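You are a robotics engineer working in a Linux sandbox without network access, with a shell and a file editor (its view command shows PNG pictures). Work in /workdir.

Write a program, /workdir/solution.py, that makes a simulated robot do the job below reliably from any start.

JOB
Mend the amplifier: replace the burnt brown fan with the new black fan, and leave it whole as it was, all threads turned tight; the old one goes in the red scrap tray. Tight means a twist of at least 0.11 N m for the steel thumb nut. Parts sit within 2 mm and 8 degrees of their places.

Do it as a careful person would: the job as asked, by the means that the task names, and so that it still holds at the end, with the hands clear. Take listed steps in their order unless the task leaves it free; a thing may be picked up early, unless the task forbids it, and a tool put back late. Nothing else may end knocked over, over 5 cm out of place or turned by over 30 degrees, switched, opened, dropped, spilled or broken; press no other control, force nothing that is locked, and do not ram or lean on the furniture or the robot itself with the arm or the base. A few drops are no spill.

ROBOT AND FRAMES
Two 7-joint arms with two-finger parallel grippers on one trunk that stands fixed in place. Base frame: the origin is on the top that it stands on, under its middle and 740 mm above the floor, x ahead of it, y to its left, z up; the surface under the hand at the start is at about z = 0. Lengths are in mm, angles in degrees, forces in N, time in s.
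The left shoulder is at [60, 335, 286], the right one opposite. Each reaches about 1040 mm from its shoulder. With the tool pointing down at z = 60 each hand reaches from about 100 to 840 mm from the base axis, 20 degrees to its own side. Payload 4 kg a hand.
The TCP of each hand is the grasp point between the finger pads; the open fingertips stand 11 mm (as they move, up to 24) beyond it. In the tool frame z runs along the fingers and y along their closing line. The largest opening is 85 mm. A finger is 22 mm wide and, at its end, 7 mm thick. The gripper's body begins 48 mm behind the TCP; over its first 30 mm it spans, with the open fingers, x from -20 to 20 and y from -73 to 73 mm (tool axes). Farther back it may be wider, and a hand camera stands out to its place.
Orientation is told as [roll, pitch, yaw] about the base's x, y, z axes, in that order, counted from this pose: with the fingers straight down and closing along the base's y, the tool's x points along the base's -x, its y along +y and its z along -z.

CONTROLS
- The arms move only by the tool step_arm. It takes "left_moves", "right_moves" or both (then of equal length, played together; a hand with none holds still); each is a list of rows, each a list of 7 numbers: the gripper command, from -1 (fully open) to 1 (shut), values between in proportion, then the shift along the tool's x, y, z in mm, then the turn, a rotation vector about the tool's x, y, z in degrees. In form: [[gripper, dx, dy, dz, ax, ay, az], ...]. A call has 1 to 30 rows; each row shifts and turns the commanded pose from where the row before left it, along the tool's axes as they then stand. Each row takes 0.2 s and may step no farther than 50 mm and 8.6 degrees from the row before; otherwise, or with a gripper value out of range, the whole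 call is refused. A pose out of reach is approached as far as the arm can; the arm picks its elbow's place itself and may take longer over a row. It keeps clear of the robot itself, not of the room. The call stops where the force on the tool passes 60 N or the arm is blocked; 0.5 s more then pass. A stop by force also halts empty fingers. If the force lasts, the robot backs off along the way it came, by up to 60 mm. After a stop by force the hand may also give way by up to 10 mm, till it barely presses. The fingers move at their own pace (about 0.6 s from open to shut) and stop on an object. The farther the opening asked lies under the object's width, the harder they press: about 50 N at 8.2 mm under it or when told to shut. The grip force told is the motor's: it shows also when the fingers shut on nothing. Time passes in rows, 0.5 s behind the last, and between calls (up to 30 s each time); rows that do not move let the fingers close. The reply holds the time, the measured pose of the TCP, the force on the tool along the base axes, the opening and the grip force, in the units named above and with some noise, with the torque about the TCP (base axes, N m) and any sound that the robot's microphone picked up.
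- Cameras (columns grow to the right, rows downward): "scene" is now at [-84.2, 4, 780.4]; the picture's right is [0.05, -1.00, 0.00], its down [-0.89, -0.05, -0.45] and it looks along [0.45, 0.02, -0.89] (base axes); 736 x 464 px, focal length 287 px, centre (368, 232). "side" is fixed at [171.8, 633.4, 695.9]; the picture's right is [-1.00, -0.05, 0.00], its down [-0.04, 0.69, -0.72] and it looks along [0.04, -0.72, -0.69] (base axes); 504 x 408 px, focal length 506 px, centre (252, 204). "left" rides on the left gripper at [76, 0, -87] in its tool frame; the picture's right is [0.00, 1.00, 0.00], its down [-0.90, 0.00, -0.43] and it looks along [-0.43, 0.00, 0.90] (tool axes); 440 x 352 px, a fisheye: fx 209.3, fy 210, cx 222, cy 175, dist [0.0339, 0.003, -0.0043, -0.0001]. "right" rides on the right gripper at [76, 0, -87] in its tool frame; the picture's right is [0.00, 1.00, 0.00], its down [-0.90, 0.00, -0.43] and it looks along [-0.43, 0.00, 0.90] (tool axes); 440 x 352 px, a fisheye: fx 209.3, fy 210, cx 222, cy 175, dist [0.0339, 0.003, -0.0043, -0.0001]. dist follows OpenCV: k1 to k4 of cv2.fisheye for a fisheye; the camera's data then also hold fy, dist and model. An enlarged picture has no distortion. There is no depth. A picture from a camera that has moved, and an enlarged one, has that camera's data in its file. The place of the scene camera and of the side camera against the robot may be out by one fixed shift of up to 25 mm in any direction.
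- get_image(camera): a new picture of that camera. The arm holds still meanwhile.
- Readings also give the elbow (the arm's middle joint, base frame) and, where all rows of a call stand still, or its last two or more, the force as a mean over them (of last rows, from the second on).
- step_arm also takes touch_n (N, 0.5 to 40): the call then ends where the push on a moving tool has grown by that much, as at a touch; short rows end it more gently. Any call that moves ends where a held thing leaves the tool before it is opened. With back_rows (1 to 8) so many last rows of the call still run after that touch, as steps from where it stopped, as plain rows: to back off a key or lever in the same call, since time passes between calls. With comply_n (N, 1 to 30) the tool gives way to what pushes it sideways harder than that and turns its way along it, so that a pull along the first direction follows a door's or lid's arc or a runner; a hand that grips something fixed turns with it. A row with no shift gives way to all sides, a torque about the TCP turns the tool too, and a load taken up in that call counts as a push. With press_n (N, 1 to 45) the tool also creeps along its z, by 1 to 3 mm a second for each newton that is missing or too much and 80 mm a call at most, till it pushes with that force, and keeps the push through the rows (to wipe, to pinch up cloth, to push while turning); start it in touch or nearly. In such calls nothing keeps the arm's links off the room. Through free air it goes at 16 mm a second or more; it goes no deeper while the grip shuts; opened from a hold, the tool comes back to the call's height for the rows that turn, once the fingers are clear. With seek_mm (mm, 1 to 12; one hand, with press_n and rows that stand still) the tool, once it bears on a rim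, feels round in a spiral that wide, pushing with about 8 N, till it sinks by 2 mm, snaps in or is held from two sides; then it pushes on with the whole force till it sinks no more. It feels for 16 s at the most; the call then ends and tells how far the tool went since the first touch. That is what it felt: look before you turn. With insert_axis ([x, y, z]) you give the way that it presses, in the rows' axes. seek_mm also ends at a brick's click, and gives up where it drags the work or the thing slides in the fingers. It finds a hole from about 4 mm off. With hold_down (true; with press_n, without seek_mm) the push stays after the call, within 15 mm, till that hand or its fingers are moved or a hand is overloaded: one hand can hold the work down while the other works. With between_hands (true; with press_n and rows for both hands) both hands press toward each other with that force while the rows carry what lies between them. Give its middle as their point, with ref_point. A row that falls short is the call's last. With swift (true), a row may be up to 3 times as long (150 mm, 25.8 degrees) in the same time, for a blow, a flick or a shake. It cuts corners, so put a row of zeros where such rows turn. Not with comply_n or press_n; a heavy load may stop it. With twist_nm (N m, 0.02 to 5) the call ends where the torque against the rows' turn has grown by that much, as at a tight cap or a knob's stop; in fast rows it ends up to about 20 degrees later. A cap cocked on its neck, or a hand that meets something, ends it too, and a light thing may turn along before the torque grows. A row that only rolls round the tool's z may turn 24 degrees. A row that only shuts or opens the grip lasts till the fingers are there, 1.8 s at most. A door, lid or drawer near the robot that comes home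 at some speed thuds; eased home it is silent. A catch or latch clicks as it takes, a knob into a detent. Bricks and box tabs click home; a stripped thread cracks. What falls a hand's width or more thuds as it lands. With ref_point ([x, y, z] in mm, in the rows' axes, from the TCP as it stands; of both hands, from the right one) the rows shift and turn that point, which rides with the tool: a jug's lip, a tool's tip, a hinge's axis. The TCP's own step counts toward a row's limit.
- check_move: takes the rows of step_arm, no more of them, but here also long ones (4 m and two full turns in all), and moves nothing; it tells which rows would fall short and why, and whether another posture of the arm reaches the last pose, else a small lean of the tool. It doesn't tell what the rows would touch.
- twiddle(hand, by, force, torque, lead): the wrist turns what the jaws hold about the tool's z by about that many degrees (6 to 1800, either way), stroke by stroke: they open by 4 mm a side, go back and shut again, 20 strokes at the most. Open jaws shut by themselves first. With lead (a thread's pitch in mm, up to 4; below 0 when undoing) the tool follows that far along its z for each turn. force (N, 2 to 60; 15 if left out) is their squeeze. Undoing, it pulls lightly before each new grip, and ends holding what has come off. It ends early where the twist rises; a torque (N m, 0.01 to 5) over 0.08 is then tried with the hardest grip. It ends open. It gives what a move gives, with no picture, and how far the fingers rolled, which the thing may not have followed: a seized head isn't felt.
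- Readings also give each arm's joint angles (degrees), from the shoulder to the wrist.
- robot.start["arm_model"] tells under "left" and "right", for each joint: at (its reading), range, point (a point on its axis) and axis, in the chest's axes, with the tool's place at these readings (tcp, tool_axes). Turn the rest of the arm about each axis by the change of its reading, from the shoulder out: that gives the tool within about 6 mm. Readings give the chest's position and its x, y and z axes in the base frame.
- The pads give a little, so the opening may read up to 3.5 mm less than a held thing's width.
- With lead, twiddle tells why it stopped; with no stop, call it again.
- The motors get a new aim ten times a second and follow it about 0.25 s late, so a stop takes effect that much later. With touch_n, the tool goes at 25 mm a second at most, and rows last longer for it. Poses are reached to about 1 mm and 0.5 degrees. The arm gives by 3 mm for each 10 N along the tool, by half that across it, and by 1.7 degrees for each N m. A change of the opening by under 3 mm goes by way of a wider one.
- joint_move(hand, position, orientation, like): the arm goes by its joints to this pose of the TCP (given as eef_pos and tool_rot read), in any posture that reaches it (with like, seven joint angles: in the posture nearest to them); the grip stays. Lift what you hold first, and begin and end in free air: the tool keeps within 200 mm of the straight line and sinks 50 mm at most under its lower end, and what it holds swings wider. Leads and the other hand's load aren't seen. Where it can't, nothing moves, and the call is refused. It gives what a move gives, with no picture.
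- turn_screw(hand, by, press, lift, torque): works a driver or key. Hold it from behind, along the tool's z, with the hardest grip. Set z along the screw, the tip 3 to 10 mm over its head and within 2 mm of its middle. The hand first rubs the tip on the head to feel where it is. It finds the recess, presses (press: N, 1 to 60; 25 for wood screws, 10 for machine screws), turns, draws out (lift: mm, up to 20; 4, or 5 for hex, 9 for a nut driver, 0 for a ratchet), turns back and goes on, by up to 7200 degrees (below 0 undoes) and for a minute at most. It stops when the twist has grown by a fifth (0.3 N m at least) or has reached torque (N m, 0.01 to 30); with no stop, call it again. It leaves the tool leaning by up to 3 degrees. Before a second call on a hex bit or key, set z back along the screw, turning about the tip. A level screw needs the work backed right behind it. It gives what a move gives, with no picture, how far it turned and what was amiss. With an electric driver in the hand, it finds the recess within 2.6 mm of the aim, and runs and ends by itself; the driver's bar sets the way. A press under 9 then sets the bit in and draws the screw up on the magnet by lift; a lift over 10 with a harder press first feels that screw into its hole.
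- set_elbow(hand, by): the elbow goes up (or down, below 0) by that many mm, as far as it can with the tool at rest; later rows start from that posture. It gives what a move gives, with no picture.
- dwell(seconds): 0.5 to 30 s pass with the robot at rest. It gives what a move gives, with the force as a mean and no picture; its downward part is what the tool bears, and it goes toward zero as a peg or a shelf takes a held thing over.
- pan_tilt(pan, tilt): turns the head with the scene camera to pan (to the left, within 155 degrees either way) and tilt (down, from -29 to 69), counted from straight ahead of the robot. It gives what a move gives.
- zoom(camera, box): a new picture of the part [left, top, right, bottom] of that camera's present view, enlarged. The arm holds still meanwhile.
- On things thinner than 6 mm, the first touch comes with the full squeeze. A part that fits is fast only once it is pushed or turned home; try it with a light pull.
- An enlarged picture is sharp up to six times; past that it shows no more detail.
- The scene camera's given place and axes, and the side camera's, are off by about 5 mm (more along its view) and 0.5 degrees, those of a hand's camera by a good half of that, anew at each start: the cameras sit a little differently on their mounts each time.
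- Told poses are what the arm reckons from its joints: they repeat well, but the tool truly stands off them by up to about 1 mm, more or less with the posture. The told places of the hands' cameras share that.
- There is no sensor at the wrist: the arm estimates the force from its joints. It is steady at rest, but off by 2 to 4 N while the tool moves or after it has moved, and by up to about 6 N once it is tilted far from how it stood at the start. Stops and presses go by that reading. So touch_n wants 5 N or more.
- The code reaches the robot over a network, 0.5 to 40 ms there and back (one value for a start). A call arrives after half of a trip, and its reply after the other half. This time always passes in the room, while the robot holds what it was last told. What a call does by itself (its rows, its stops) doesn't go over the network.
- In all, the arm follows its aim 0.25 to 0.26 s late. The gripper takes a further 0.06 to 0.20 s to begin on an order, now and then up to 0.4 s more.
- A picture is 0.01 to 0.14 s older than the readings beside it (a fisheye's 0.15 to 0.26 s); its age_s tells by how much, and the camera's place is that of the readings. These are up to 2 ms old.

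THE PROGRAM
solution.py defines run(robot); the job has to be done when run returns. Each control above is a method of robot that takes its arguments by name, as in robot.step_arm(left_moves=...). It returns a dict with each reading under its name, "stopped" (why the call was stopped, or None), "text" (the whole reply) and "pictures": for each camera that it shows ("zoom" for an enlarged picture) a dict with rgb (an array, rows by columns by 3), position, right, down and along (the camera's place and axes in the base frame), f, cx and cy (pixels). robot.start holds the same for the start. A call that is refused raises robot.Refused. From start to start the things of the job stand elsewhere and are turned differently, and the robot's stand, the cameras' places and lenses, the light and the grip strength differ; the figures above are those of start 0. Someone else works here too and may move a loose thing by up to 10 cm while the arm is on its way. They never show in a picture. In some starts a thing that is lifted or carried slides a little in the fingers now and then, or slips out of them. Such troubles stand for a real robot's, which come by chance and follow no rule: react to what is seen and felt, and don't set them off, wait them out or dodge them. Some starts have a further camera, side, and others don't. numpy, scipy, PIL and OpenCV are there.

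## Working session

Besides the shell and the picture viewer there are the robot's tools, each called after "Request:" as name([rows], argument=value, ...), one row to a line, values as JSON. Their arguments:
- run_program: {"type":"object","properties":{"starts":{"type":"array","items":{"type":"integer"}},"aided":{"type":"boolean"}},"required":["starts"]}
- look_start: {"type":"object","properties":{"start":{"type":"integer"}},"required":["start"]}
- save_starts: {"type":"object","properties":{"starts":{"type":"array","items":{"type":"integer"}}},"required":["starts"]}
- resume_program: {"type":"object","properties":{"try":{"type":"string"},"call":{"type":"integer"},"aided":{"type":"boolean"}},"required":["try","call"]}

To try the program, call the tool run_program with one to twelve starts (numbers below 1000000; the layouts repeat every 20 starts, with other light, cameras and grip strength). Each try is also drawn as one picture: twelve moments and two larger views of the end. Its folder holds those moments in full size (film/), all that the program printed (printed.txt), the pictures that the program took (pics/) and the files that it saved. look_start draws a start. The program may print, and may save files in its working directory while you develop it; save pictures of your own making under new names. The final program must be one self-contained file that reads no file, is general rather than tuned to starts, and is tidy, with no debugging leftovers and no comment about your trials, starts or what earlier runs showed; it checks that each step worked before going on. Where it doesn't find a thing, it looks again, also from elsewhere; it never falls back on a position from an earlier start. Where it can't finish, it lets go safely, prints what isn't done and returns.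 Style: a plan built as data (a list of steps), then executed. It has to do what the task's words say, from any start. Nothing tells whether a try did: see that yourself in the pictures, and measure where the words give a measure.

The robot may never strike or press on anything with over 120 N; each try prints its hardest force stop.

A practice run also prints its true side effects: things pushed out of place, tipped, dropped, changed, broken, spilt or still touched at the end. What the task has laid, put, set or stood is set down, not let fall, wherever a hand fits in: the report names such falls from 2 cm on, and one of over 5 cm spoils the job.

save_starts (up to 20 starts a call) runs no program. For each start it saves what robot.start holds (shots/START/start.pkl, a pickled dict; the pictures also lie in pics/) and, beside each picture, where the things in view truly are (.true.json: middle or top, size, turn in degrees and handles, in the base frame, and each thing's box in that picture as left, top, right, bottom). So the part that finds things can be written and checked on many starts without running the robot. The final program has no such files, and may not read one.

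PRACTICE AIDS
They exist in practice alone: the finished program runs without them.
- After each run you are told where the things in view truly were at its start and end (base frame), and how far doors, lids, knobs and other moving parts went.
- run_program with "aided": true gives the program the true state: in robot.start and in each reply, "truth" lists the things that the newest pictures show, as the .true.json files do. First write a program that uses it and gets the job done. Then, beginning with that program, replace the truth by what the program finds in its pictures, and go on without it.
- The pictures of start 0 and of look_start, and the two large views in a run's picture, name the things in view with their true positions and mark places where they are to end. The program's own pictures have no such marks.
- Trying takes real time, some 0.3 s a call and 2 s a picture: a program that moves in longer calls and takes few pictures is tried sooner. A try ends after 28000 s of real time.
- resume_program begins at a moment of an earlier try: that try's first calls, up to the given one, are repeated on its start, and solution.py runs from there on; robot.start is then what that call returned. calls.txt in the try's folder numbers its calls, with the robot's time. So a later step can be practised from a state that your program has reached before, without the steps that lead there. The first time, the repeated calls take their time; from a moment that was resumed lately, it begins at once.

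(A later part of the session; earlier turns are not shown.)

```bash
cd /workdir; cat src/e_job.py src/f_plan.py tail.py build.sh show.sh dev.py
```

```text
# ---------------------------------------------------------------- the job

PRESS = 2.5  # mm: the hand bears down this much while it turns a nut, so that the amplifier stays put
STROKE = 2 * SPIN_LIMIT


class Job:
    def __init__(self, robot):
        self.robot = robot
        self.hands = [Hand(robot, "right"), Hand(robot, "left")]
        self.hand = None
        fan_seat = level((0, 0, OLD_FAN.height))
        guard_seat = raised(fan_seat, GUARD.height)
        self.amplifier = Thing("amplifier", AMPLIFIER)
        self.tray = Thing("scrap tray", TRAY)
        self.old_fan = Thing("old fan", OLD_FAN, fan_seat)
        self.new_fan = Thing("new fan", NEW_FAN, fan_seat)
        self.guard = Thing("guard", GUARD, guard_seat)
        self.nuts = [Thing(f"{which} nut", NUT, guard_seat @ level((*stud, NUT.height)))
                     for which, stud in zip(("first", "second"), STUDS)]
        self.things = {thing.name: thing for thing in
                       (self.amplifier, self.tray, self.old_fan, self.new_fan, self.guard, *self.nuts)}
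        self.ground = 0.0  # the height of what the amplifier stands on
        self.ground_felt = False

    @property
    def cruise(self):
        """The TCP's height at which hand and load clear the whole amplifier."""
        return self.ground + (123 if self.ground_felt else 150)

    def on_amplifier(self, thing):
        return thing is self.amplifier or thing.carrier is self.amplifier

    def obstacles(self, *but):
        return [box for thing in self.things.values() if thing not in but for box in thing.boxes]

    def clearance(self, T, gap, *but):
        points = apply(T, hand_outline(gap))
        return min(box_distance(points, box).min() for box in self.obstacles(*but))

    # -- choosing and preparing a hand

    def use_hand(self, *points):
        """Brings in a hand that reaches all these points, the one at work if it does."""
        if self.hand and (self.hand.load or all(self.hand.reaches(point) for point in points)):
            return self.hand
        able = [hand for hand in self.hands if all(hand.reaches(point) for point in points)]
        if not able:
            raise Trouble("no hand reaches the place")
        for other in self.hands:
            if other is not able[0]:
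                self.park(other)
        hand = able[0]
        hand.swing_to([*self.amplifier.position[:2], self.cruise + 70], SPIN_LIMIT)
        self.hand = hand
        return hand

    def park(self, hand):
        hand.rise(self.cruise + 100)
        hand.swing_to([380, 450 * hand.outward, self.cruise + 190], -90 * hand.outward)
        if hand is self.hand:
            self.hand = None

    def ready_hand(self, *points):
        hand = self.use_hand(*points)
        if hand.mount is None:
            self.calibrate(hand)
        return hand

    def calibrate(self, hand):
        """Finds where the camera truly sits: there, its views from all round agree."""
        self.locate(self.amplifier, hand)
        stack = [thing for thing in self.things.values() if self.on_amplifier(thing) and thing.shape is not NUT]
        mark = max(stack, key=lambda thing: thing.position[2])
        middle, low, sightings = mark.position, self.amplifier.position[2] + 85, []
        for spin, rise in ((130, 0), (45, 35), (-45, 0), (-130, 35)):
            hand.travel(hand.at([*middle[:2], low + rise], spin), low)
            T, view = self.sight(hand, mark, 10)
            if T is None:
                raise Trouble(f"the {mark} wasn't seen from all sides")
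            sightings.append((view.told, inverse(view.camera) @ T))
        above = mark.position[2] - self.amplifier.position[2] + AMPLIFIER.height
        if not self.ground_felt:
            self.ground = self.feel_height(hand, solve_mount(sightings, None)[1], 10) - above
            self.ground_felt = True
        hand.mount, T = solve_mount(sightings, self.ground + above)
        self.amplifier.place(level([*T[:2, 3], self.ground + AMPLIFIER.height], yaw_of(self.amplifier.pose)))

    def feel_height(self, hand, T, leeway):
        """Touches the top face at T with shut fingers, held clear of the nuts, and tells its height."""
        hand.open(0)
        yaw = yaw_of(self.amplifier.pose)
        target = self.handiest(hand, [level(T[:3, 3] + fingertip(0) * UP, yaw + way) for way in (-45, 135)])
        hand.travel(raised(target, leeway), self.cruise)
        touched = hand.feel(raised(target, -leeway), 1.5)
        height = hand.position[2] - fingertip(0)
        hand.rise(self.cruise)
        if not touched:
            raise Trouble("the fingers felt nothing where they should")
        return height

    def handiest(self, hand, poses, gap=None, *but):
        """Of these poses of the hand, one with room around it and little roll from the present one."""
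        def cost(T):
            spin = hand.spin(T)
            room = 15 if gap is None else self.clearance(T, gap, *but)
            return (abs(spin - hand.spin(hand.pose)) + 0.5 * abs(spin) + 1000 * (abs(spin) > SPIN_LIMIT)
                    + 30 * max(0, 15 - room))
        return min(poses, key=cost)

    # -- finding things

    def hover(self, hand, point, spin=None):
        """Puts the hand's camera over the point, with the fingers and their load beside it."""
        if not hand.load and hand.opening < 60:
            hand.rise(self.cruise)
            hand.opening = FULLY_OPEN
        if spin is None:
            spin = np.clip(hand.spin(hand.pose), -SPIN_LIMIT, SPIN_LIMIT)
        T = hand.at([*point[:2], self.cruise], spin)
        back = apply(T, (50 if hand.load and hand.load.shape is not NUT else 30, 0, 0))
        hand.travel(hand.at(back, spin) if hand.reaches(back) else T, self.cruise)

    def sight(self, hand, thing, radius):
        """One close look for the thing within `radius` of where it is thought to be."""
        shape, expected = thing.shape, thing.pose
        view = hand.close_view(thing.position, shape.radius + radius)
        if hand.load:
            view.hidden_by += hand.load.boxes
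        around = [other for other in self.things.values()
                  if other is not thing and self.on_amplifier(other) and self.on_amplifier(thing)]
        own = [(inverse(expected) @ T, *size) for other in around for T, *size in other.boxes]
        guesses = [thing.like_before(T) for _, T in search(view, shape.edges, shape.turns, thing.position, radius, 2)]
        if shape.leans:
            guesses += [pose(T[:3, 3], turn((*lean, 0)) @ T[:3, :3]) for T in guesses[:1] for lean in circle(9, 6)[0]]
        fits = [fit(view, shape.edges, T, shape.slack, own=own) for T in guesses]
        T, score = max(fits, key=lambda pair: pair[1], default=(None, 0))
        self.note(thing, view, T, score)
        return (thing.like_before(T) if score >= shape.agree else None), view

    def note(self, *_):
        pass

    def locate(self, thing, hand=None, spin=None):
        """Looks at the thing from close by, searching for it if it isn't where it was."""
        for place in self.places_to_look(thing, hand):
            seeker = hand or self.ready_hand(place[:3, 3])
            if not seeker.reaches(place[:3, 3]):
                continue
            thing.place(place)
            for _ in range(2):
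                self.hover(seeker, thing.position, spin)
                T, _ = self.sight(seeker, thing, 22)
                if T is None:
                    break
                near = apart(T[:3, 3], thing.position) < 12
                thing.place(T)
                if near:
                    return
        raise Trouble(f"the {thing} wasn't found")

    def places_to_look(self, thing, hand):
        """Where the thing was, then where wide pictures from there and from all around suggest it."""
        shape, last = thing.shape, thing.pose
        if last[2, 3] < self.ground + 60:
            yield last
        height = self.ground + shape.height
        others = [other for other in self.things.values() if other is not thing and other.shape.width]
        for offset in [(0, 0), *circle(150, 6)[0]]:
            point = np.array([*(last[:2, 3] + offset), height])
            seeker = hand or self.hand
            if not seeker.reaches(point):
                continue
            self.hover(seeker, point)
            for merit, T in search(seeker.wide_view(), shape.edges, shape.turns, point, 150, 3):
                taken = thing is not self.amplifier and any(apart(T[:3, 3], other.position) < 15 for other in others)
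                if merit > 0.2 and not taken:
                    yield T
        thing.place(last)

    def survey(self):
        """Finds the amplifier, the new fan and the tray roughly with the head camera, then the amplifier exactly."""
        wanted = (self.amplifier, self.new_fan, self.tray)
        for pan in (None, 0, 25, -25):
            if pan is not None:
                for hand in self.hands:
                    self.park(hand)
                self.robot.pan_tilt(pan=pan, tilt=60)
            view = View(self.robot.get_image(camera="scene")["pictures"]["scene"])
            for thing in wanted:
                shape = thing.shape
                for merit, T in search(view, shape.edges, shape.turns, (380, 0, self.ground + shape.height + 5), 450):
                    if merit > 0.5:
                        thing.place(T)
            if all(thing.relative is not None for thing in wanted):
                break
        else:
            raise Trouble("not seen: " + ", ".join(str(thing) for thing in wanted if thing.relative is None))
        for thing in (self.old_fan, self.guard, *self.nuts):
            thing.carrier, thing.relative = self.amplifier, thing.seat
        rough = self.amplifier.position
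        hand = self.use_hand(rough)
        for _, T in search(hand.wide_view(), AMPLIFIER.edges, AMPLIFIER.turns, rough, 140):
            self.amplifier.place(T)
        self.ready_hand(rough)
        shift = self.amplifier.position - rough
        for thing in (self.new_fan, self.tray) * bool(np.linalg.norm(shift) < 45):
            thing.place(level(shift) @ thing.pose)

    def locate_amplifier(self, hand, spin=None):
        self.locate(self.amplifier, hand, spin)
        T = self.amplifier.pose
        self.amplifier.place(level(T[:3, 3], yaw_of(T)))

    def free_spot(self, hand, thing):
        """The nearest place beside the amplifier where the ground is bare and flat."""
        middle = np.array([*self.amplifier.position[:2], self.ground])
        others = [other for other in self.things.values()
                  if other is not thing and other.relative is not None and other.carrier is None]
        for spin in (None, 0, -120, 120):
            if spin is not None:
                self.hover(hand, middle, spin)
            view = hand.wide_view()
            view.hidden_by += self.obstacles()
            points, bare = bare_ground(view, middle)
            spots = points[bare > thing.shape.room]
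            for spot in spots[np.argsort(np.linalg.norm(spots - middle, axis=1))]:
                goal = level(spot + UP * thing.shape.height, yaw_of(thing.pose))
                crowded = any(apart(spot, other.position) < other.shape.room + thing.shape.radius + 5 for other in others)
                if (not crowded and apart(spot, middle) > 105 and hand.reaches(spot)
                        and self.clearance(goal @ inverse(thing.relative), thing.shape.width + 14, thing) > 10):
                    return goal
        raise Trouble(f"there is no free place for the {thing}")

    # -- picking up and setting down

    def grasp_pose(self, thing, yaw=0.0):
        shape = thing.shape
        return thing.pose @ level((0, 0, fingertip(shape.width) - shape.depth), yaw)

    def straddle(self, hand, thing, target, opening):
        """Brings the open fingers down on both sides of the thing, after a last look at it."""
        hand.opening = opening
        over = level((0, 0, thing.shape.depth + 4))
        hand.travel(target @ over, self.cruise)
        mark = self.amplifier if self.on_amplifier(thing) else thing
        T, _ = self.sight(hand, mark, 8)
        if T is None or apart(T[:3, 3], mark.position) > 2.5:
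            raise Trouble(f"the {mark} is no longer where it was")
        hand.settle(target @ over)
        if hand.feel(target, 3.0, TOUCH + 2):
            raise Trouble(f"the fingers met something on their way down to the {thing}")

    def take(self, hand, thing):
        hand.shut(thing.shape.width)
        centred = inverse(hand.pose) @ thing.pose
        centred[1, 3] = 0
        thing.place(hand.pose @ centred, hand)
        hand.load = thing

    def pick_up(self, thing, *goals):
        """Takes a thing that lies loose, with a hand that also reaches the goals."""
        if self.hand and self.hand.load is thing:
            return self.hand
        self.locate(thing)
        hand = self.ready_hand(thing.position, *goals)
        shape = thing.shape
        poses = [self.grasp_pose(thing, yaw) for yaw in np.arange(0, 360, shape.symmetry or 15)]
        for opening in (shape.width + 14, shape.width + 7):
            target = self.handiest(hand, poses, opening, thing)
            if self.clearance(target, opening, thing) > 2:
                break
        self.straddle(hand, thing, target, opening)
        if shape is NUT:
            self.centre(hand, thing, opening)
        self.take(hand, thing)
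        hand.move(hand.pose @ level((0, 0, 12)), 6.0)
        hand.rise(self.cruise)
        return hand

    def centre(self, hand, nut, opening):
        """Feels for the ground, then pinches the nut crosswise: that puts it on the hand's axis."""
        if not hand.feel(raised(hand.pose, -14)):
            raise Trouble(f"there is no ground under the {nut}")
        nut.place(level([*hand.position[:2], hand.position[2] - fingertip(opening) + NUT.height]))
        hand.move(level(self.grasp_pose(nut)[:3, 3], yaw_of(hand.pose)))
        hand.shut(NUT.width)
        hand.open(NUT.width + 9)
        hand.send(hand.roll_rows(-90 if hand.spin(hand.pose) > 0 else 90))
        nut.place(level([*hand.position[:2], nut.position[2]]))

    def check_hold(self, hand):
        """Looks how the load sits in the fingers; tells how far it has slid and tipped."""
        thing = hand.load
        before = thing.pose
        view = hand.close_view(thing.position, thing.shape.radius + 10)
        guesses = [before] + [before @ pose((0, 0, -down), turn(hand.pose[:3, 1] @ before[:3, :3] * tip))
                              for down in (0, 3, 6) for tip in (-20, -10, 0, 10, 20) if down or tip]
        best, most = None, 0.0
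        for guess in guesses:
            T, score = fit(view, thing.shape.edges, guess, (3, 3, 3, 4, 4, 4))
            if score > most + 0.03:
                best, most = T, score
            if most > thing.shape.agree + 0.2:
                break
        self.note(thing, view, best, most)
        if most < thing.shape.agree:
< truncated lines 310-369 >
...0, -PRESS))] + hand.roll_rows(angle, PITCH * angle / 360)
        stopped = hand.send(rows + [hand.row((0, 0, PRESS))], **({"twist_nm": 0.25} if angle < 0 else {}))
        if abs(hand.gap - NUT.width) > 3:
            raise Trouble("the nut isn't between the fingers")
        axis[2] += PITCH * angle / 360
        return stopped

    def unscrew(self, nut):
        hand = self.ready_hand(self.amplifier.position)
        self.locate_amplifier(hand, -SPIN_LIMIT)
        axis = self.grasp_pose(nut)[:3, 3]
        self.straddle(hand, nut, hand.at(axis, -SPIN_LIMIT), NUT.width + 14)
        for strokes in (int(THREAD_TURN / STROKE) + 1, 2, 2, 2):
            for _ in range(strokes):
                self.stroke(hand, axis, STROKE)
            held = hand.pose
            hand.move(raised(held, 8), 3.0)
            if self.amplifier_stayed(hand):
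                nut.place(hand.pose @ level((0, 0, NUT.depth - fingertip(NUT.width))), hand)
                hand.load = nut
                hand.rise(self.cruise)
                return hand
            hand.move(held, 3.0)
        raise Trouble(f"the {nut} doesn't come off")

    def take_off(self, thing):
        """Takes a nut or the guard off the amplifier and lays it beside it."""
        if thing.carrier is self.amplifier:
            (self.unscrew if thing.shape is NUT else self.lift_off)(thing)
        if self.hand.load is thing:
            self.put_aside(self.hand)
        self.locate(thing)

    def in_tray(self, thing):
        inside = apply(inverse(self.tray.pose), thing.position)
        return np.abs(inside[:2]).max() < 25 and inside[2] < 10

    def scrap(self, thing):
        """Lays the thing in the tray."""
        if not self.hand.load:
            self.locate(self.tray)
        if thing.carrier is self.amplifier:
            hand = self.lift_off(thing, self.tray.position)
        else:
            hand = self.pick_up(thing, self.tray.position)
        self.locate(self.tray, hand)
        self.check_hold(hand)
        floor = self.tray.pose @ level((0, 0, thing.shape.height - 18))
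        goals = [floor @ level((0, 0, 0), yaw) @ inverse(thing.relative) for yaw in (0, 90, 180, 270)]
        self.set_down(hand, self.handiest(hand, goals) @ thing.relative, 12.0)
        self.locate(thing)
        if not self.in_tray(thing):
            raise Trouble(f"the {thing} doesn't lie in the tray")

    # -- putting it together

    def fit_on(self, thing):
        """Threads the new fan or the guard down the studs."""
        hand = self.pick_up(thing, self.amplifier.position)
        seats = [thing.seat @ level((0, 0, 0), yaw) for yaw in (0, 90, 180, 270)]
        poses = [self.amplifier.pose @ seat @ inverse(thing.relative) for seat in seats]
        best = poses[0] if abs(hand.spin(poses[0])) < SPIN_LIMIT and thing is self.guard else self.handiest(hand, poses)
        seat = next(seat for seat, T in zip(seats, poses) if T is best)
        self.locate_amplifier(hand, hand.spin(best))
        self.insist_on_hold(hand, 10, 10)
        target = self.amplifier.pose @ seat @ inverse(thing.relative)
        travel = STUD_HEIGHT + thing.shape.height - seat[2, 3]
        hand.travel(raised(target, travel + 3), self.cruise)
        hand.settle(raised(target, travel + 3))
        hand.feel(raised(target, -4))
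        short = hand.position[2] - target[2, 3]
        self.note(thing, "short", short)
        if short > 1.5:
            raise Trouble(f"the {thing} stopped {short:.0f} mm over its seat")
        hand.open(thing.shape.width + 12)
        thing.carrier, thing.relative = self.amplifier, seat
        hand.rise(self.cruise)
        self.check_seated(hand, thing)

    def check_seated(self, hand, thing):
        self.locate_amplifier(hand)
        T, _ = self.sight(hand, thing, 6)
        if T is None or np.linalg.norm(T[:3, 3] - thing.position) > 1.5 + (thing.shape is NUT):
            raise Trouble(f"the {thing} isn't seen in its place")

    def screw_on(self, nut):
        hand = self.pick_up(nut, self.amplifier.position)
        self.locate_amplifier(hand, SPIN_LIMIT)
        held = nut.relative
        self.insist_on_hold(hand, 1.0, 5)
        nut.relative = held
        seat = self.amplifier.pose @ nut.seat
        start = apply(seat, (0, 0, PITCH * THREAD_TURN / 360 - nut.relative[2, 3]))
        hand.travel(hand.at(start + 6 * UP, SPIN_LIMIT), self.cruise)
        hand.settle(hand.at(start + 6 * UP, SPIN_LIMIT))
        hand.feel(hand.at(start - 4 * UP, SPIN_LIMIT), 1.0)
        short = hand.position[2] - start[2]
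        self.note(nut, "short", short)
        if abs(short) > 1.5:
            raise Trouble(f"the {nut} didn't find its stud")
        axis = np.array([*start[:2], hand.position[2]])
        hand.load = None
        nut.carrier, nut.relative = self.amplifier, nut.seat
        hand.send(hand.roll_rows(-STROKE, -PITCH * STROKE / 360 - 1))
        axis[2] -= PITCH * STROKE / 360
        left = THREAD_TURN - STROKE - 150
        while left > 60 and not self.stroke(hand, axis, -min(left, STROKE)):
            left -= STROKE
        self.tighten(hand, nut, axis)

    def tighten(self, hand, nut, axis):
        hand.open(NUT.width + 9)
        hand.send(hand.roll_rows(SPIN_LIMIT - 45 - hand.spin(hand.pose)))
        hand.move(hand.at(axis, SPIN_LIMIT - 45), 2.0)
        for _ in range(2):
            hand.reading = self.robot.twiddle(hand=hand.side, by=500, torque=TWIST, lead=PITCH)
            self.note(nut, "twiddle", hand.reading)
            if "rose to the torque" in (hand.reading["stopped"] or ""):
                break
        else:
            raise Trouble(f"the {nut} doesn't get tight")
        hand.open(NUT.width + 9)
        hand.rise(self.cruise)
        self.locate_amplifier(hand)
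        proud = self.feel_height(hand, nut.pose, 5) - nut.position[2]
        self.note(nut, "proud", proud)
        if proud > 1.0:
            raise Trouble(f"the {nut} is tight {proud:.1f} mm over its seat")

    def inspect(self):
        hand = self.ready_hand(self.amplifier.position)
        self.check_seated(hand, self.guard)

    # -- getting clear

    def back_off(self):
        """Takes the hand straight up; it lets go of anything but its load."""
        hand = self.hand
        if hand and hand.position[2] < self.cruise - 3:
            if not hand.load:
                hand.open(max(hand.gap + 8, hand.opening))
            hand.rise(self.cruise, 8.0)

    def withdraw(self):
        self.back_off()
        if self.hand and self.hand.load:
            self.put_aside(self.hand)
        if self.hand:
            self.hand.rise(self.cruise + 120)


def solve_mount(sightings, height):
    """The camera's correction, and the mark's pose, that make all sightings of the mark agree.

    sightings: (the camera's told pose, the mark's pose in the camera); height: the mark's, if known.
    """
    def poses(q):
        mount = pose(q[:3], turn(q[3:]))
        return mount, [told @ mount @ seen for told, seen in sightings]

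    def misses(q):
        marks = poses(q)[1]
        places = np.array([T[:3, 3] for T in marks])
        leans = np.array([lean_of(T) for T in marks])
        anchor = 0.0 if height is None else places[:, 2].mean() - height
        return np.r_[(places - places.mean(0)).ravel() / 0.15, (leans - leans.mean(0)).ravel() / 0.2,
                     anchor / 0.1, q[:3] / 3.0, q[3:] / 0.4]

    mount, marks = poses(least_squares(misses, np.zeros(6)).x)
    if np.ptp([T[:3, 3] for T in marks], axis=0).max() > 2:
        raise Trouble("the views of the amplifier don't agree")
    yaw = yaw_of(marks[0]) + np.mean([wrap(yaw_of(T) - yaw_of(marks[0])) for T in marks])
    return mount, level(np.mean([T[:3, 3] for T in marks], axis=0), yaw)


def bare_ground(view, middle, cell=2.5):
    """Points of the ground around `middle`, and how far from each it stays plain and pale."""
    points, seen, rgb, slopes = view.plan(middle, 240, cell)
    inner = cv2.erode(seen.astype(np.uint8), np.ones((3, 3))) > 0
    light = rgb.mean(2)
    plain = inner & (light > 0.55 * np.median(light[inner])) & (np.ptp(rgb, axis=2) < 0.45 * light)
    for name in ("light", "yellow"):
        slope = np.abs(slopes[name])
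        plain &= slope < max(0.06 if name == "light" else 0.018, 4 * np.median(slope[inner]))
    return points, cell * cv2.distanceTransform(np.pad(plain, 1).astype(np.uint8), cv2.DIST_L2, 5)[1:-1, 1:-1]


# ---------------------------------------------------------------- the plan

PLAN = [
    # (what it is called, the action, the thing that it works on)
    ("find the things", Job.survey, None),
    ("undo the first nut", Job.take_off, "first nut"),
    ("undo the second nut", Job.take_off, "second nut"),
    ("lift off the guard", Job.take_off, "guard"),
    ("lay the old fan in the scrap tray", Job.scrap, "old fan"),
    ("fit the new fan", Job.fit_on, "new fan"),
    ("put the guard back", Job.fit_on, "guard"),
    ("screw the first nut tight", Job.screw_on, "first nut"),
    ("screw the second nut tight", Job.screw_on, "second nut"),
    ("look the work over", Job.inspect, None),
]


TRIES = 6


def attempt(action, *arguments):
    """Runs an action; tells what went wrong, if anything."""
    try:
        action(*arguments)
    except Trouble as trouble:
        return str(trouble)
    return None


def run(robot):
    job = Job(robot)
    for number, (title, action, name) in enumerate(PLAN):
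        for _ in range(TRIES):
            trouble = attempt(action, job, *([job.things[name]] if name else []))
            if trouble is None:
                break
            print(f"Trying to {title}: {trouble}.")
            attempt(job.back_off)
        else:
            print("Not done: " + "; ".join(step[0] for step in PLAN[number:]) + ".")
            break
    else:
        print("The amplifier is mended.")
    trouble = attempt(job.withdraw)
    if trouble:
        print(f"Getting clear: {trouble}.")


# ======== development tail (never in the final program)
import pickle as _pk, time as _time
np.set_printoptions(precision=2, suppress=True, linewidth=220)
_LOG = []
_NAMES = {"amplifier": ("amplifier heat sink", 2), "scrap tray": ("red scrap tray", 11), "old fan": ("burnt brown fan", 10), "new fan": ("new black fan", 10),
          "guard": ("grey fan guard", 4), "first nut": ("steel thumb nut", 9), "second nut": ("steel thumb nut", 9)}
class _Proxy:
    def __init__(s, robot):
        s._r = robot; s.truth = []; s.time = 0; s.calls = 0; s.last = None; s.start = robot.start; s.Refused = robot.Refused
    def __getattr__(s, n):
        f = getattr(s._r, n)
        def call(**k):
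            r = f(**k); s.calls += 1
            s.time = r.get('time', s.time)
            if r.get('pictures'):
                s.truth = r.get('truth') or []; s.last = list(r['pictures'].values())[0]
            extra = [l for l in r['text'].split('\n') if l and not l.startswith(('right_', 'chest', 'head', 'left_', 'time', 'right joints allow', 'left joints allow'))]
            if extra and n not in ('zoom', 'get_image') and not (k.get('touch_n') and 'force on the tool' in extra[0] and len(extra) == 1):
                print('  #%d %.0fs %s: %s' % (s.calls, s.time, n, ' | '.join(extra)[:260]))
            return r
        return call
def _note(job, thing, *a):
    R = job.robot; head = '  #%d %.0fs %s' % (R.calls, R.time, thing)
    if isinstance(a[0], str):
        if a[0] != 'twiddle': print(head, a[0], np.round(a[1], 2))
        return
    view, T, score = a
    name, up = _NAMES[thing.name]
    c = [t for t in R.truth if t['name'] == name and 'centre' in t]
    t = min(c, key=lambda t: np.linalg.norm(np.array(t['centre']) - (thing.position if T is None else T[:3, 3]))) if c else None
    s = head + (' HELD' if isinstance(thing.carrier, Hand) else '') + ' score %.2f' % score
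    if T is not None:
        s += ' at %s yaw %.1f tilt %.1f' % (T[:3, 3], yaw_of(T), tilt_of(T))
        if isinstance(thing.carrier, Hand):
            d = inverse(thing.carrier.pose) @ T; s += ' inhand %s %s' % (d[:3, 3], lean_of(d)[:2])
        if t: s += ' ERR %s yaw %.1f (true tilt %s)' % (apply(T, (0, 0, -up)) - t['centre'], wrap(yaw_of(T) - t['yaw'], 90), t['tilt'])
    print(s)
    _LOG.append(dict(name=thing.name, pic=R.last, mount=inverse(view.told) @ view.camera, hidden=view.hidden_by, expected=thing.pose, T=T, score=score, truth=t, call=R.calls,
                     held=thing.carrier.pose if isinstance(thing.carrier, Hand) else None))
Job.note = _note
_settle = Hand.settle
def _s(h, target):
    c = h.robot.calls; m0 = inverse(h.pose) @ target; _settle(h, target); m = inverse(h.pose) @ target
    print('     settle %d: %s %s -> %s %s j %s' % (h.robot.calls - c, m0[:3, 3], rotvec(m0[:3, :3]), m[:3, 3], rotvec(m[:3, :3]), h.reading[h.side + '_joint angles']))
Hand.settle = _s
_run = run
def _wrap(title, action):
    def go(job, *a):
        print('== %s  #%d %.0fs' % (title, job.robot.calls, job.robot.time))
        return action(job, *a)
    return go
PLAN[:] = [(s[0], _wrap(s[0], s[1]), *s[2:]) for s in PLAN]
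def run(robot):
    t0 = _time.process_time(); P = _Proxy(robot)
    try: _run(P)
    finally:
        _pk.dump(_LOG, open('log.pkl', 'wb')); print('cpu %.0f' % (_time.process_time() - t0)); print('.' * 1500)
#!/bin/bash
cd /workdir
if [ "$1" = final ]; then cat src/*.py > solution.py; else cat src/*.py tail.py > solution.py; fi
python3 -m py_compile solution.py && python3 -m pyflakes solution.py 2>/dev/null; wc -l solution.py
#!/bin/bash
grep -v '^\.\.\.\.' /workdir/runs/$1/printed.txt | sed -e 's/  */ /g' -e 's/amplifier/amp/' -e 's/score //' -e 's/(true tilt \([0-9]*\))/tt\1/' -e 's/\[ /[/g' | cut -c1-${2:-200}
import glob,pickle,numpy as np,cv2
from mont import mont
np.set_printoptions(precision=2,suppress=True,linewidth=200)
def load(*names):
    g={}
    for f in sorted(glob.glob('/workdir/src/*.py')):
        if not names or f.split('/')[-1][0] in names: exec(compile(open(f).read(),f,'exec'),g)
    return g
def draw(g,view,model,T,own=(),reach=0.5,gain=1.4,scale=1):
    im=(255*(view.rgb[:,:,::-1]/255)**(1/gain)).astype(np.uint8).copy()
    im=cv2.resize(im,None,fx=scale,fy=scale,interpolation=cv2.INTER_CUBIC)
    m,n=g['match_edges'](view,model,T,reach,view.hidden_by+[(T,l,h) for l,h in own])
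    px=view.project(g['apply'](T,m[:,:3])); miss=((px*m[:,3:5]).sum(1)-m[:,5])/m[:,6]
    for p,e in zip(px,miss): cv2.circle(im,tuple(np.round(((p+.5)*scale-.5)*16).astype(int)),16,(0,255,0) if abs(e)<.3 else (0,0,255),-1,cv2.LINE_AA,4)
    return im
def resid(g,view,model,T,own=(),reach=0.6):
    out=[]
    for e in model:
        m,n=g['match_edges'](view,[e],T,reach,view.hidden_by+[(T,l,h) for l,h in own])
        if len(m)==0: out.append('-');continue
        px=view.project(g['apply'](T,m[:,:3])); miss=-((px*m[:,3:5]).sum(1)-m[:,5])/m[:,6]
        out.append('%+.2f/%.2f(%d/%d)'%(np.median(miss),1.48*np.median(np.abs(miss-np.median(miss))),len(m),n))
    return ' '.join(out)
```

```bash
cd /workdir; sed -n 305,372p src/e_job.py; cat sub.py mont.py t1.py; ls runs; nproc
```

```text
                best, most = T, score
            if most > thing.shape.agree + 0.2:
                break
        self.note(thing, view, best, most)
        if most < thing.shape.agree:
            return np.inf, np.inf
        thing.place(best, hand)
        return apart(before[:3, 3], thing.position), tilt_of(thing.relative)

    def insist_on_hold(self, hand, slide, tip):
        """Sets the load down, to be taken anew, if it sits too far off in the fingers."""
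        thing = hand.load
        slid, tipped = self.check_hold(hand)
        if slid > slide or tipped > tip:
            self.put_aside(hand)
            raise Trouble(f"the {thing} had shifted in the fingers")

    def set_down(self, hand, goal, leeway=8.0):
        """Lowers the load until it stands, and lets go."""
        thing = hand.load
        target = goal @ inverse(thing.relative)
        hand.travel(raised(target, leeway), self.cruise)
        if not hand.feel(raised(target, -leeway - 8)):
            raise Trouble(f"the {thing} found no ground")
        hand.open(thing.shape.width + 9)
        hand.move(raised(hand.pose, thing.shape.depth + 4), 6.0)
        hand.rise(self.cruise)

    def put_aside(self, hand):
        self.check_hold(hand)
        self.set_down(hand, self.free_spot(hand, hand.load))

    # -- taking the amplifier apart

    def lift_off(self, thing, *goals):
        """Draws the guard or a fan straight up off the studs."""
        hand = self.ready_hand(self.amplifier.position, *goals)
        self.locate_amplifier(hand)
        target = self.handiest(hand, [self.grasp_pose(thing, yaw) for yaw in (0, 90, 180, 270)])
        self.straddle(hand, thing, target, thing.shape.width + 12)
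        seat = thing.relative
        self.take(hand, thing)
        hand.move(raised(hand.pose, STUD_HEIGHT + thing.shape.height - seat[2, 3] + 5), 5.0)
        if not self.amplifier_stayed(hand):
            hand.feel(target)
            hand.open(thing.shape.width + 12)
            thing.carrier, thing.relative = self.amplifier, seat
            raise Trouble(f"the amplifier came up with the {thing}")
        hand.rise(self.cruise)
        return hand

    def amplifier_stayed(self, hand):
        T, _ = self.sight(hand, self.amplifier, 8)
        return T is not None and abs(T[2, 3] - self.ground - AMPLIFIER.height) < 3 and tilt_of(T) < 4

    def stroke(self, hand, axis, angle):
        """Grips the nut at `axis`, turns it and follows its thread; tells whether the twist rose."""
        start = hand.at(axis, np.sign(angle) * -SPIN_LIMIT)
        hand.opening = NUT.width + 9
        back = hand.spin(start) - hand.spin(hand.pose)
        if abs(back) > 5:
            hand.send([hand.row()] + hand.roll_rows(back))
        rows = hand.rows_to(start, 2.0)
        hand.opening = 0.0
        rows += [hand.row(), hand.row((0, 0, -PRESS))] + hand.roll_rows(angle, PITCH * angle / 360)
        stopped = hand.send(rows + [hand.row((0, 0, PRESS))], **({"twist_nm": 0.25} if angle < 0 else {}))
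        if abs(hand.gap - NUT.width) > 3:
            raise Trouble("the nut isn't between the fingers")
def sub(path, pairs):
    s=open(path).read()
    for a,b in pairs:
        assert s.count(a)==1,(path,s.count(a),a)
        s=s.replace(a,b)
    open(path,'w').write(s)
def between(path,a,b,new):
    s=open(path).read(); i=s.index(a); j=s.index(b,i) if b else len(s)
    open(path,'w').write(s[:i]+new+s[j:])
import sys,cv2,numpy as np
def mont(ims,out,cols=3,h=None):
    ims=[cv2.imread(i) if isinstance(i,str) else i for i in ims]
    if h: ims=[cv2.resize(i,(int(i.shape[1]*h/i.shape[0]),h),interpolation=cv2.INTER_AREA if h<i.shape[0] else cv2.INTER_CUBIC) for i in ims]
    H=max(i.shape[0] for i in ims);W=max(i.shape[1] for i in ims)
    rows=(len(ims)+cols-1)//cols
    m=np.zeros((rows*H,cols*W,3),np.uint8)
    for k,i in enumerate(ims): m[k//cols*H:k//cols*H+i.shape[0],k%cols*W:k%cols*W+i.shape[1]]=i
    cv2.imwrite(out,m)
if __name__=='__main__':
    mont(sys.argv[3:],sys.argv[1],int(sys.argv[2]))
from dev import *
g=load('a','b'); globals().update(g)
def dr(v,model,T,own=()):
    im=(255*(v.rgb[:,:,::-1]/255)**.75).astype(np.uint8).copy()
    m,n=match_edges(v,model,T,.5,v.hidden_by)
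    px=v.project(apply(T,m[:,:3])); miss=((px*m[:,3:5]).sum(1)-m[:,5])/m[:,6]
    for p,e in zip(px,miss): cv2.circle(im,tuple(np.round(p*16).astype(int)),16,(0,255,0) if abs(e)<.3 else (0,0,255),-1,cv2.LINE_AA,4)
    return im
def res(v,model,T):
    out=[]
    for e in model:
        m,n=match_edges(v,[e],T,.6,v.hidden_by)
        if len(m)==0: out.append('-');continue
        px=v.project(apply(T,m[:,:3])); miss=-((px*m[:,3:5]).sum(1)-m[:,5])/m[:,6]
        out.append('%+.2f/%.2f(%d/%d)'%(np.median(miss),1.48*np.median(np.abs(miss-np.median(miss))),len(m),n))
    return ' '.join(out)
if __name__=='__main__':
  C=[(20,20),(20,-20),(-20,20),(-20,-20)]
  FREE=(8,8,8,10,10,10)
  PL=[Edges(rectangle(34,39,4),0,'blue',-1,None),Edges(circle(23,60,inward=True),0,'blue',-1,None),Edges(joined([circle(3.6,12,c) for c in [(20,20),(-20,-20)]]),0,'blue',1)]
  L=pickle.load(open('runs/006_start0/log.pkl','rb'))
  ims=[]
  for i in (12,13,14,15):
    v=View(L[i]['pic']); T,s=fit(v,PL,level([327,20,45]),FREE,reaches=(4,3,2,1.2,.7,.5))
    print(i,T[:3,3],rotvec(T[:3,:3]),round(s,2),res(v,PL,T))
    eye=apply(inverse(T),v.eye); r=rectangle(34,39,4); k=((eye[:2]-r[0])*r[1]).sum(1)>0
    print('   wall',res(v,[Edges((r[0][k],r[1][k]),0,'blue',-1,w) for w in (0,1,2,3,4)],T))
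  GU=[Edges(circle(r,n,bars=2,inward=i),0,'light',-1) for r,n,i in [(3.8,16,1),(6.2,24,0),(9.3,32,1),(11.65,32,0),(14.8,40,1),(17.1,40,0),(19.8,48,1),(22.1,48,0),(23.3,48,1)]]+[Edges(joined([circle(2.35,10,c) for c in C]),0,'light',1),Edges(rectangle(25,25,4),0,'light',0)]
  for i,p in ((2,[327,20,73]),(3,[327,20,73]),(4,[327,20,73]),(5,[327,20,73]),(6,[327,20,97]),(7,[399,129,15])):
    v=View(L[i]['pic']); T,s=fit(v,GU,level(p),FREE,reaches=(3,2,2,1.2,.7,.5))
    print(i,T[:3,3],rotvec(T[:3,:3]),round(s,2),res(v,GU,T))
  OL=[Edges(circle(9.1,32),0,'red',1),Edges(circle(11,32),0,'red',-1),Edges(circle(23.4,60),0,'light',1),Edges(joined([circle(2.35,10,c) for c in C]),0,'light',1),Edges(rectangle(25,25,4),0,'light',0,20),Edges(rectangle(25,25,4),0,'red',-1,20)]
  for i,p in ((8,[327,20,65]),(9,[327,20,65]),(10,[327,20,107]),(11,[319,-194,34])):
    v=View(L[i]['pic']); r=search(v,OL,[turn([0,0,a]) for a in range(0,90,6)],p,15); T,s=fit(v,OL,r[0][1],FREE,reaches=(3,2,2,1.2,.7,.5))
    print(i,round(r[0][0],2),T[:3,3],rotvec(T[:3,:3]),round(s,2),res(v,OL,T)); ims.append(dr(v,OL,T))
  NU=[Drum(8.6,-1,-11,'light'),Drum(8.6,-1,-11,'yellow')]
  for f,i in [('006_start0',1),('007_start3',0),('007_start6',1),('007_start9',2),('005_start0',1)]:
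    l=pickle.load(open(f'runs/{f}/log.pkl','rb'))[i]; v=View(l['pic'])
    for t in l['truth']:
      if t['name']=='steel thumb nut':
        p=np.array(t['centre'])+[0,0,9]; r=search(v,NU,[np.eye(3)],p,15,2); T,s=fit(v,NU,r[0][1],(3,3,3,3,3,.01),reaches=(1.5,1,.7,.5))
        print(f,[round(x[0],2) for x in r],T[:3,3]-p,rotvec(T[:3,:3]),round(s,2),res(v,NU,T))
    if len(ims)<8: ims.append(dr(v,NU,T))
  mont(ims,'v/a.png',4)
002_start0
003_start0
004_start0
005_start0
006_start0
007_start16
007_start3
007_start6
007_start9
008_start0
009_start0
010_start0
011_start2
012_start2
013_start2
014_start2
015_start0
015_start2
015_start9
2
```

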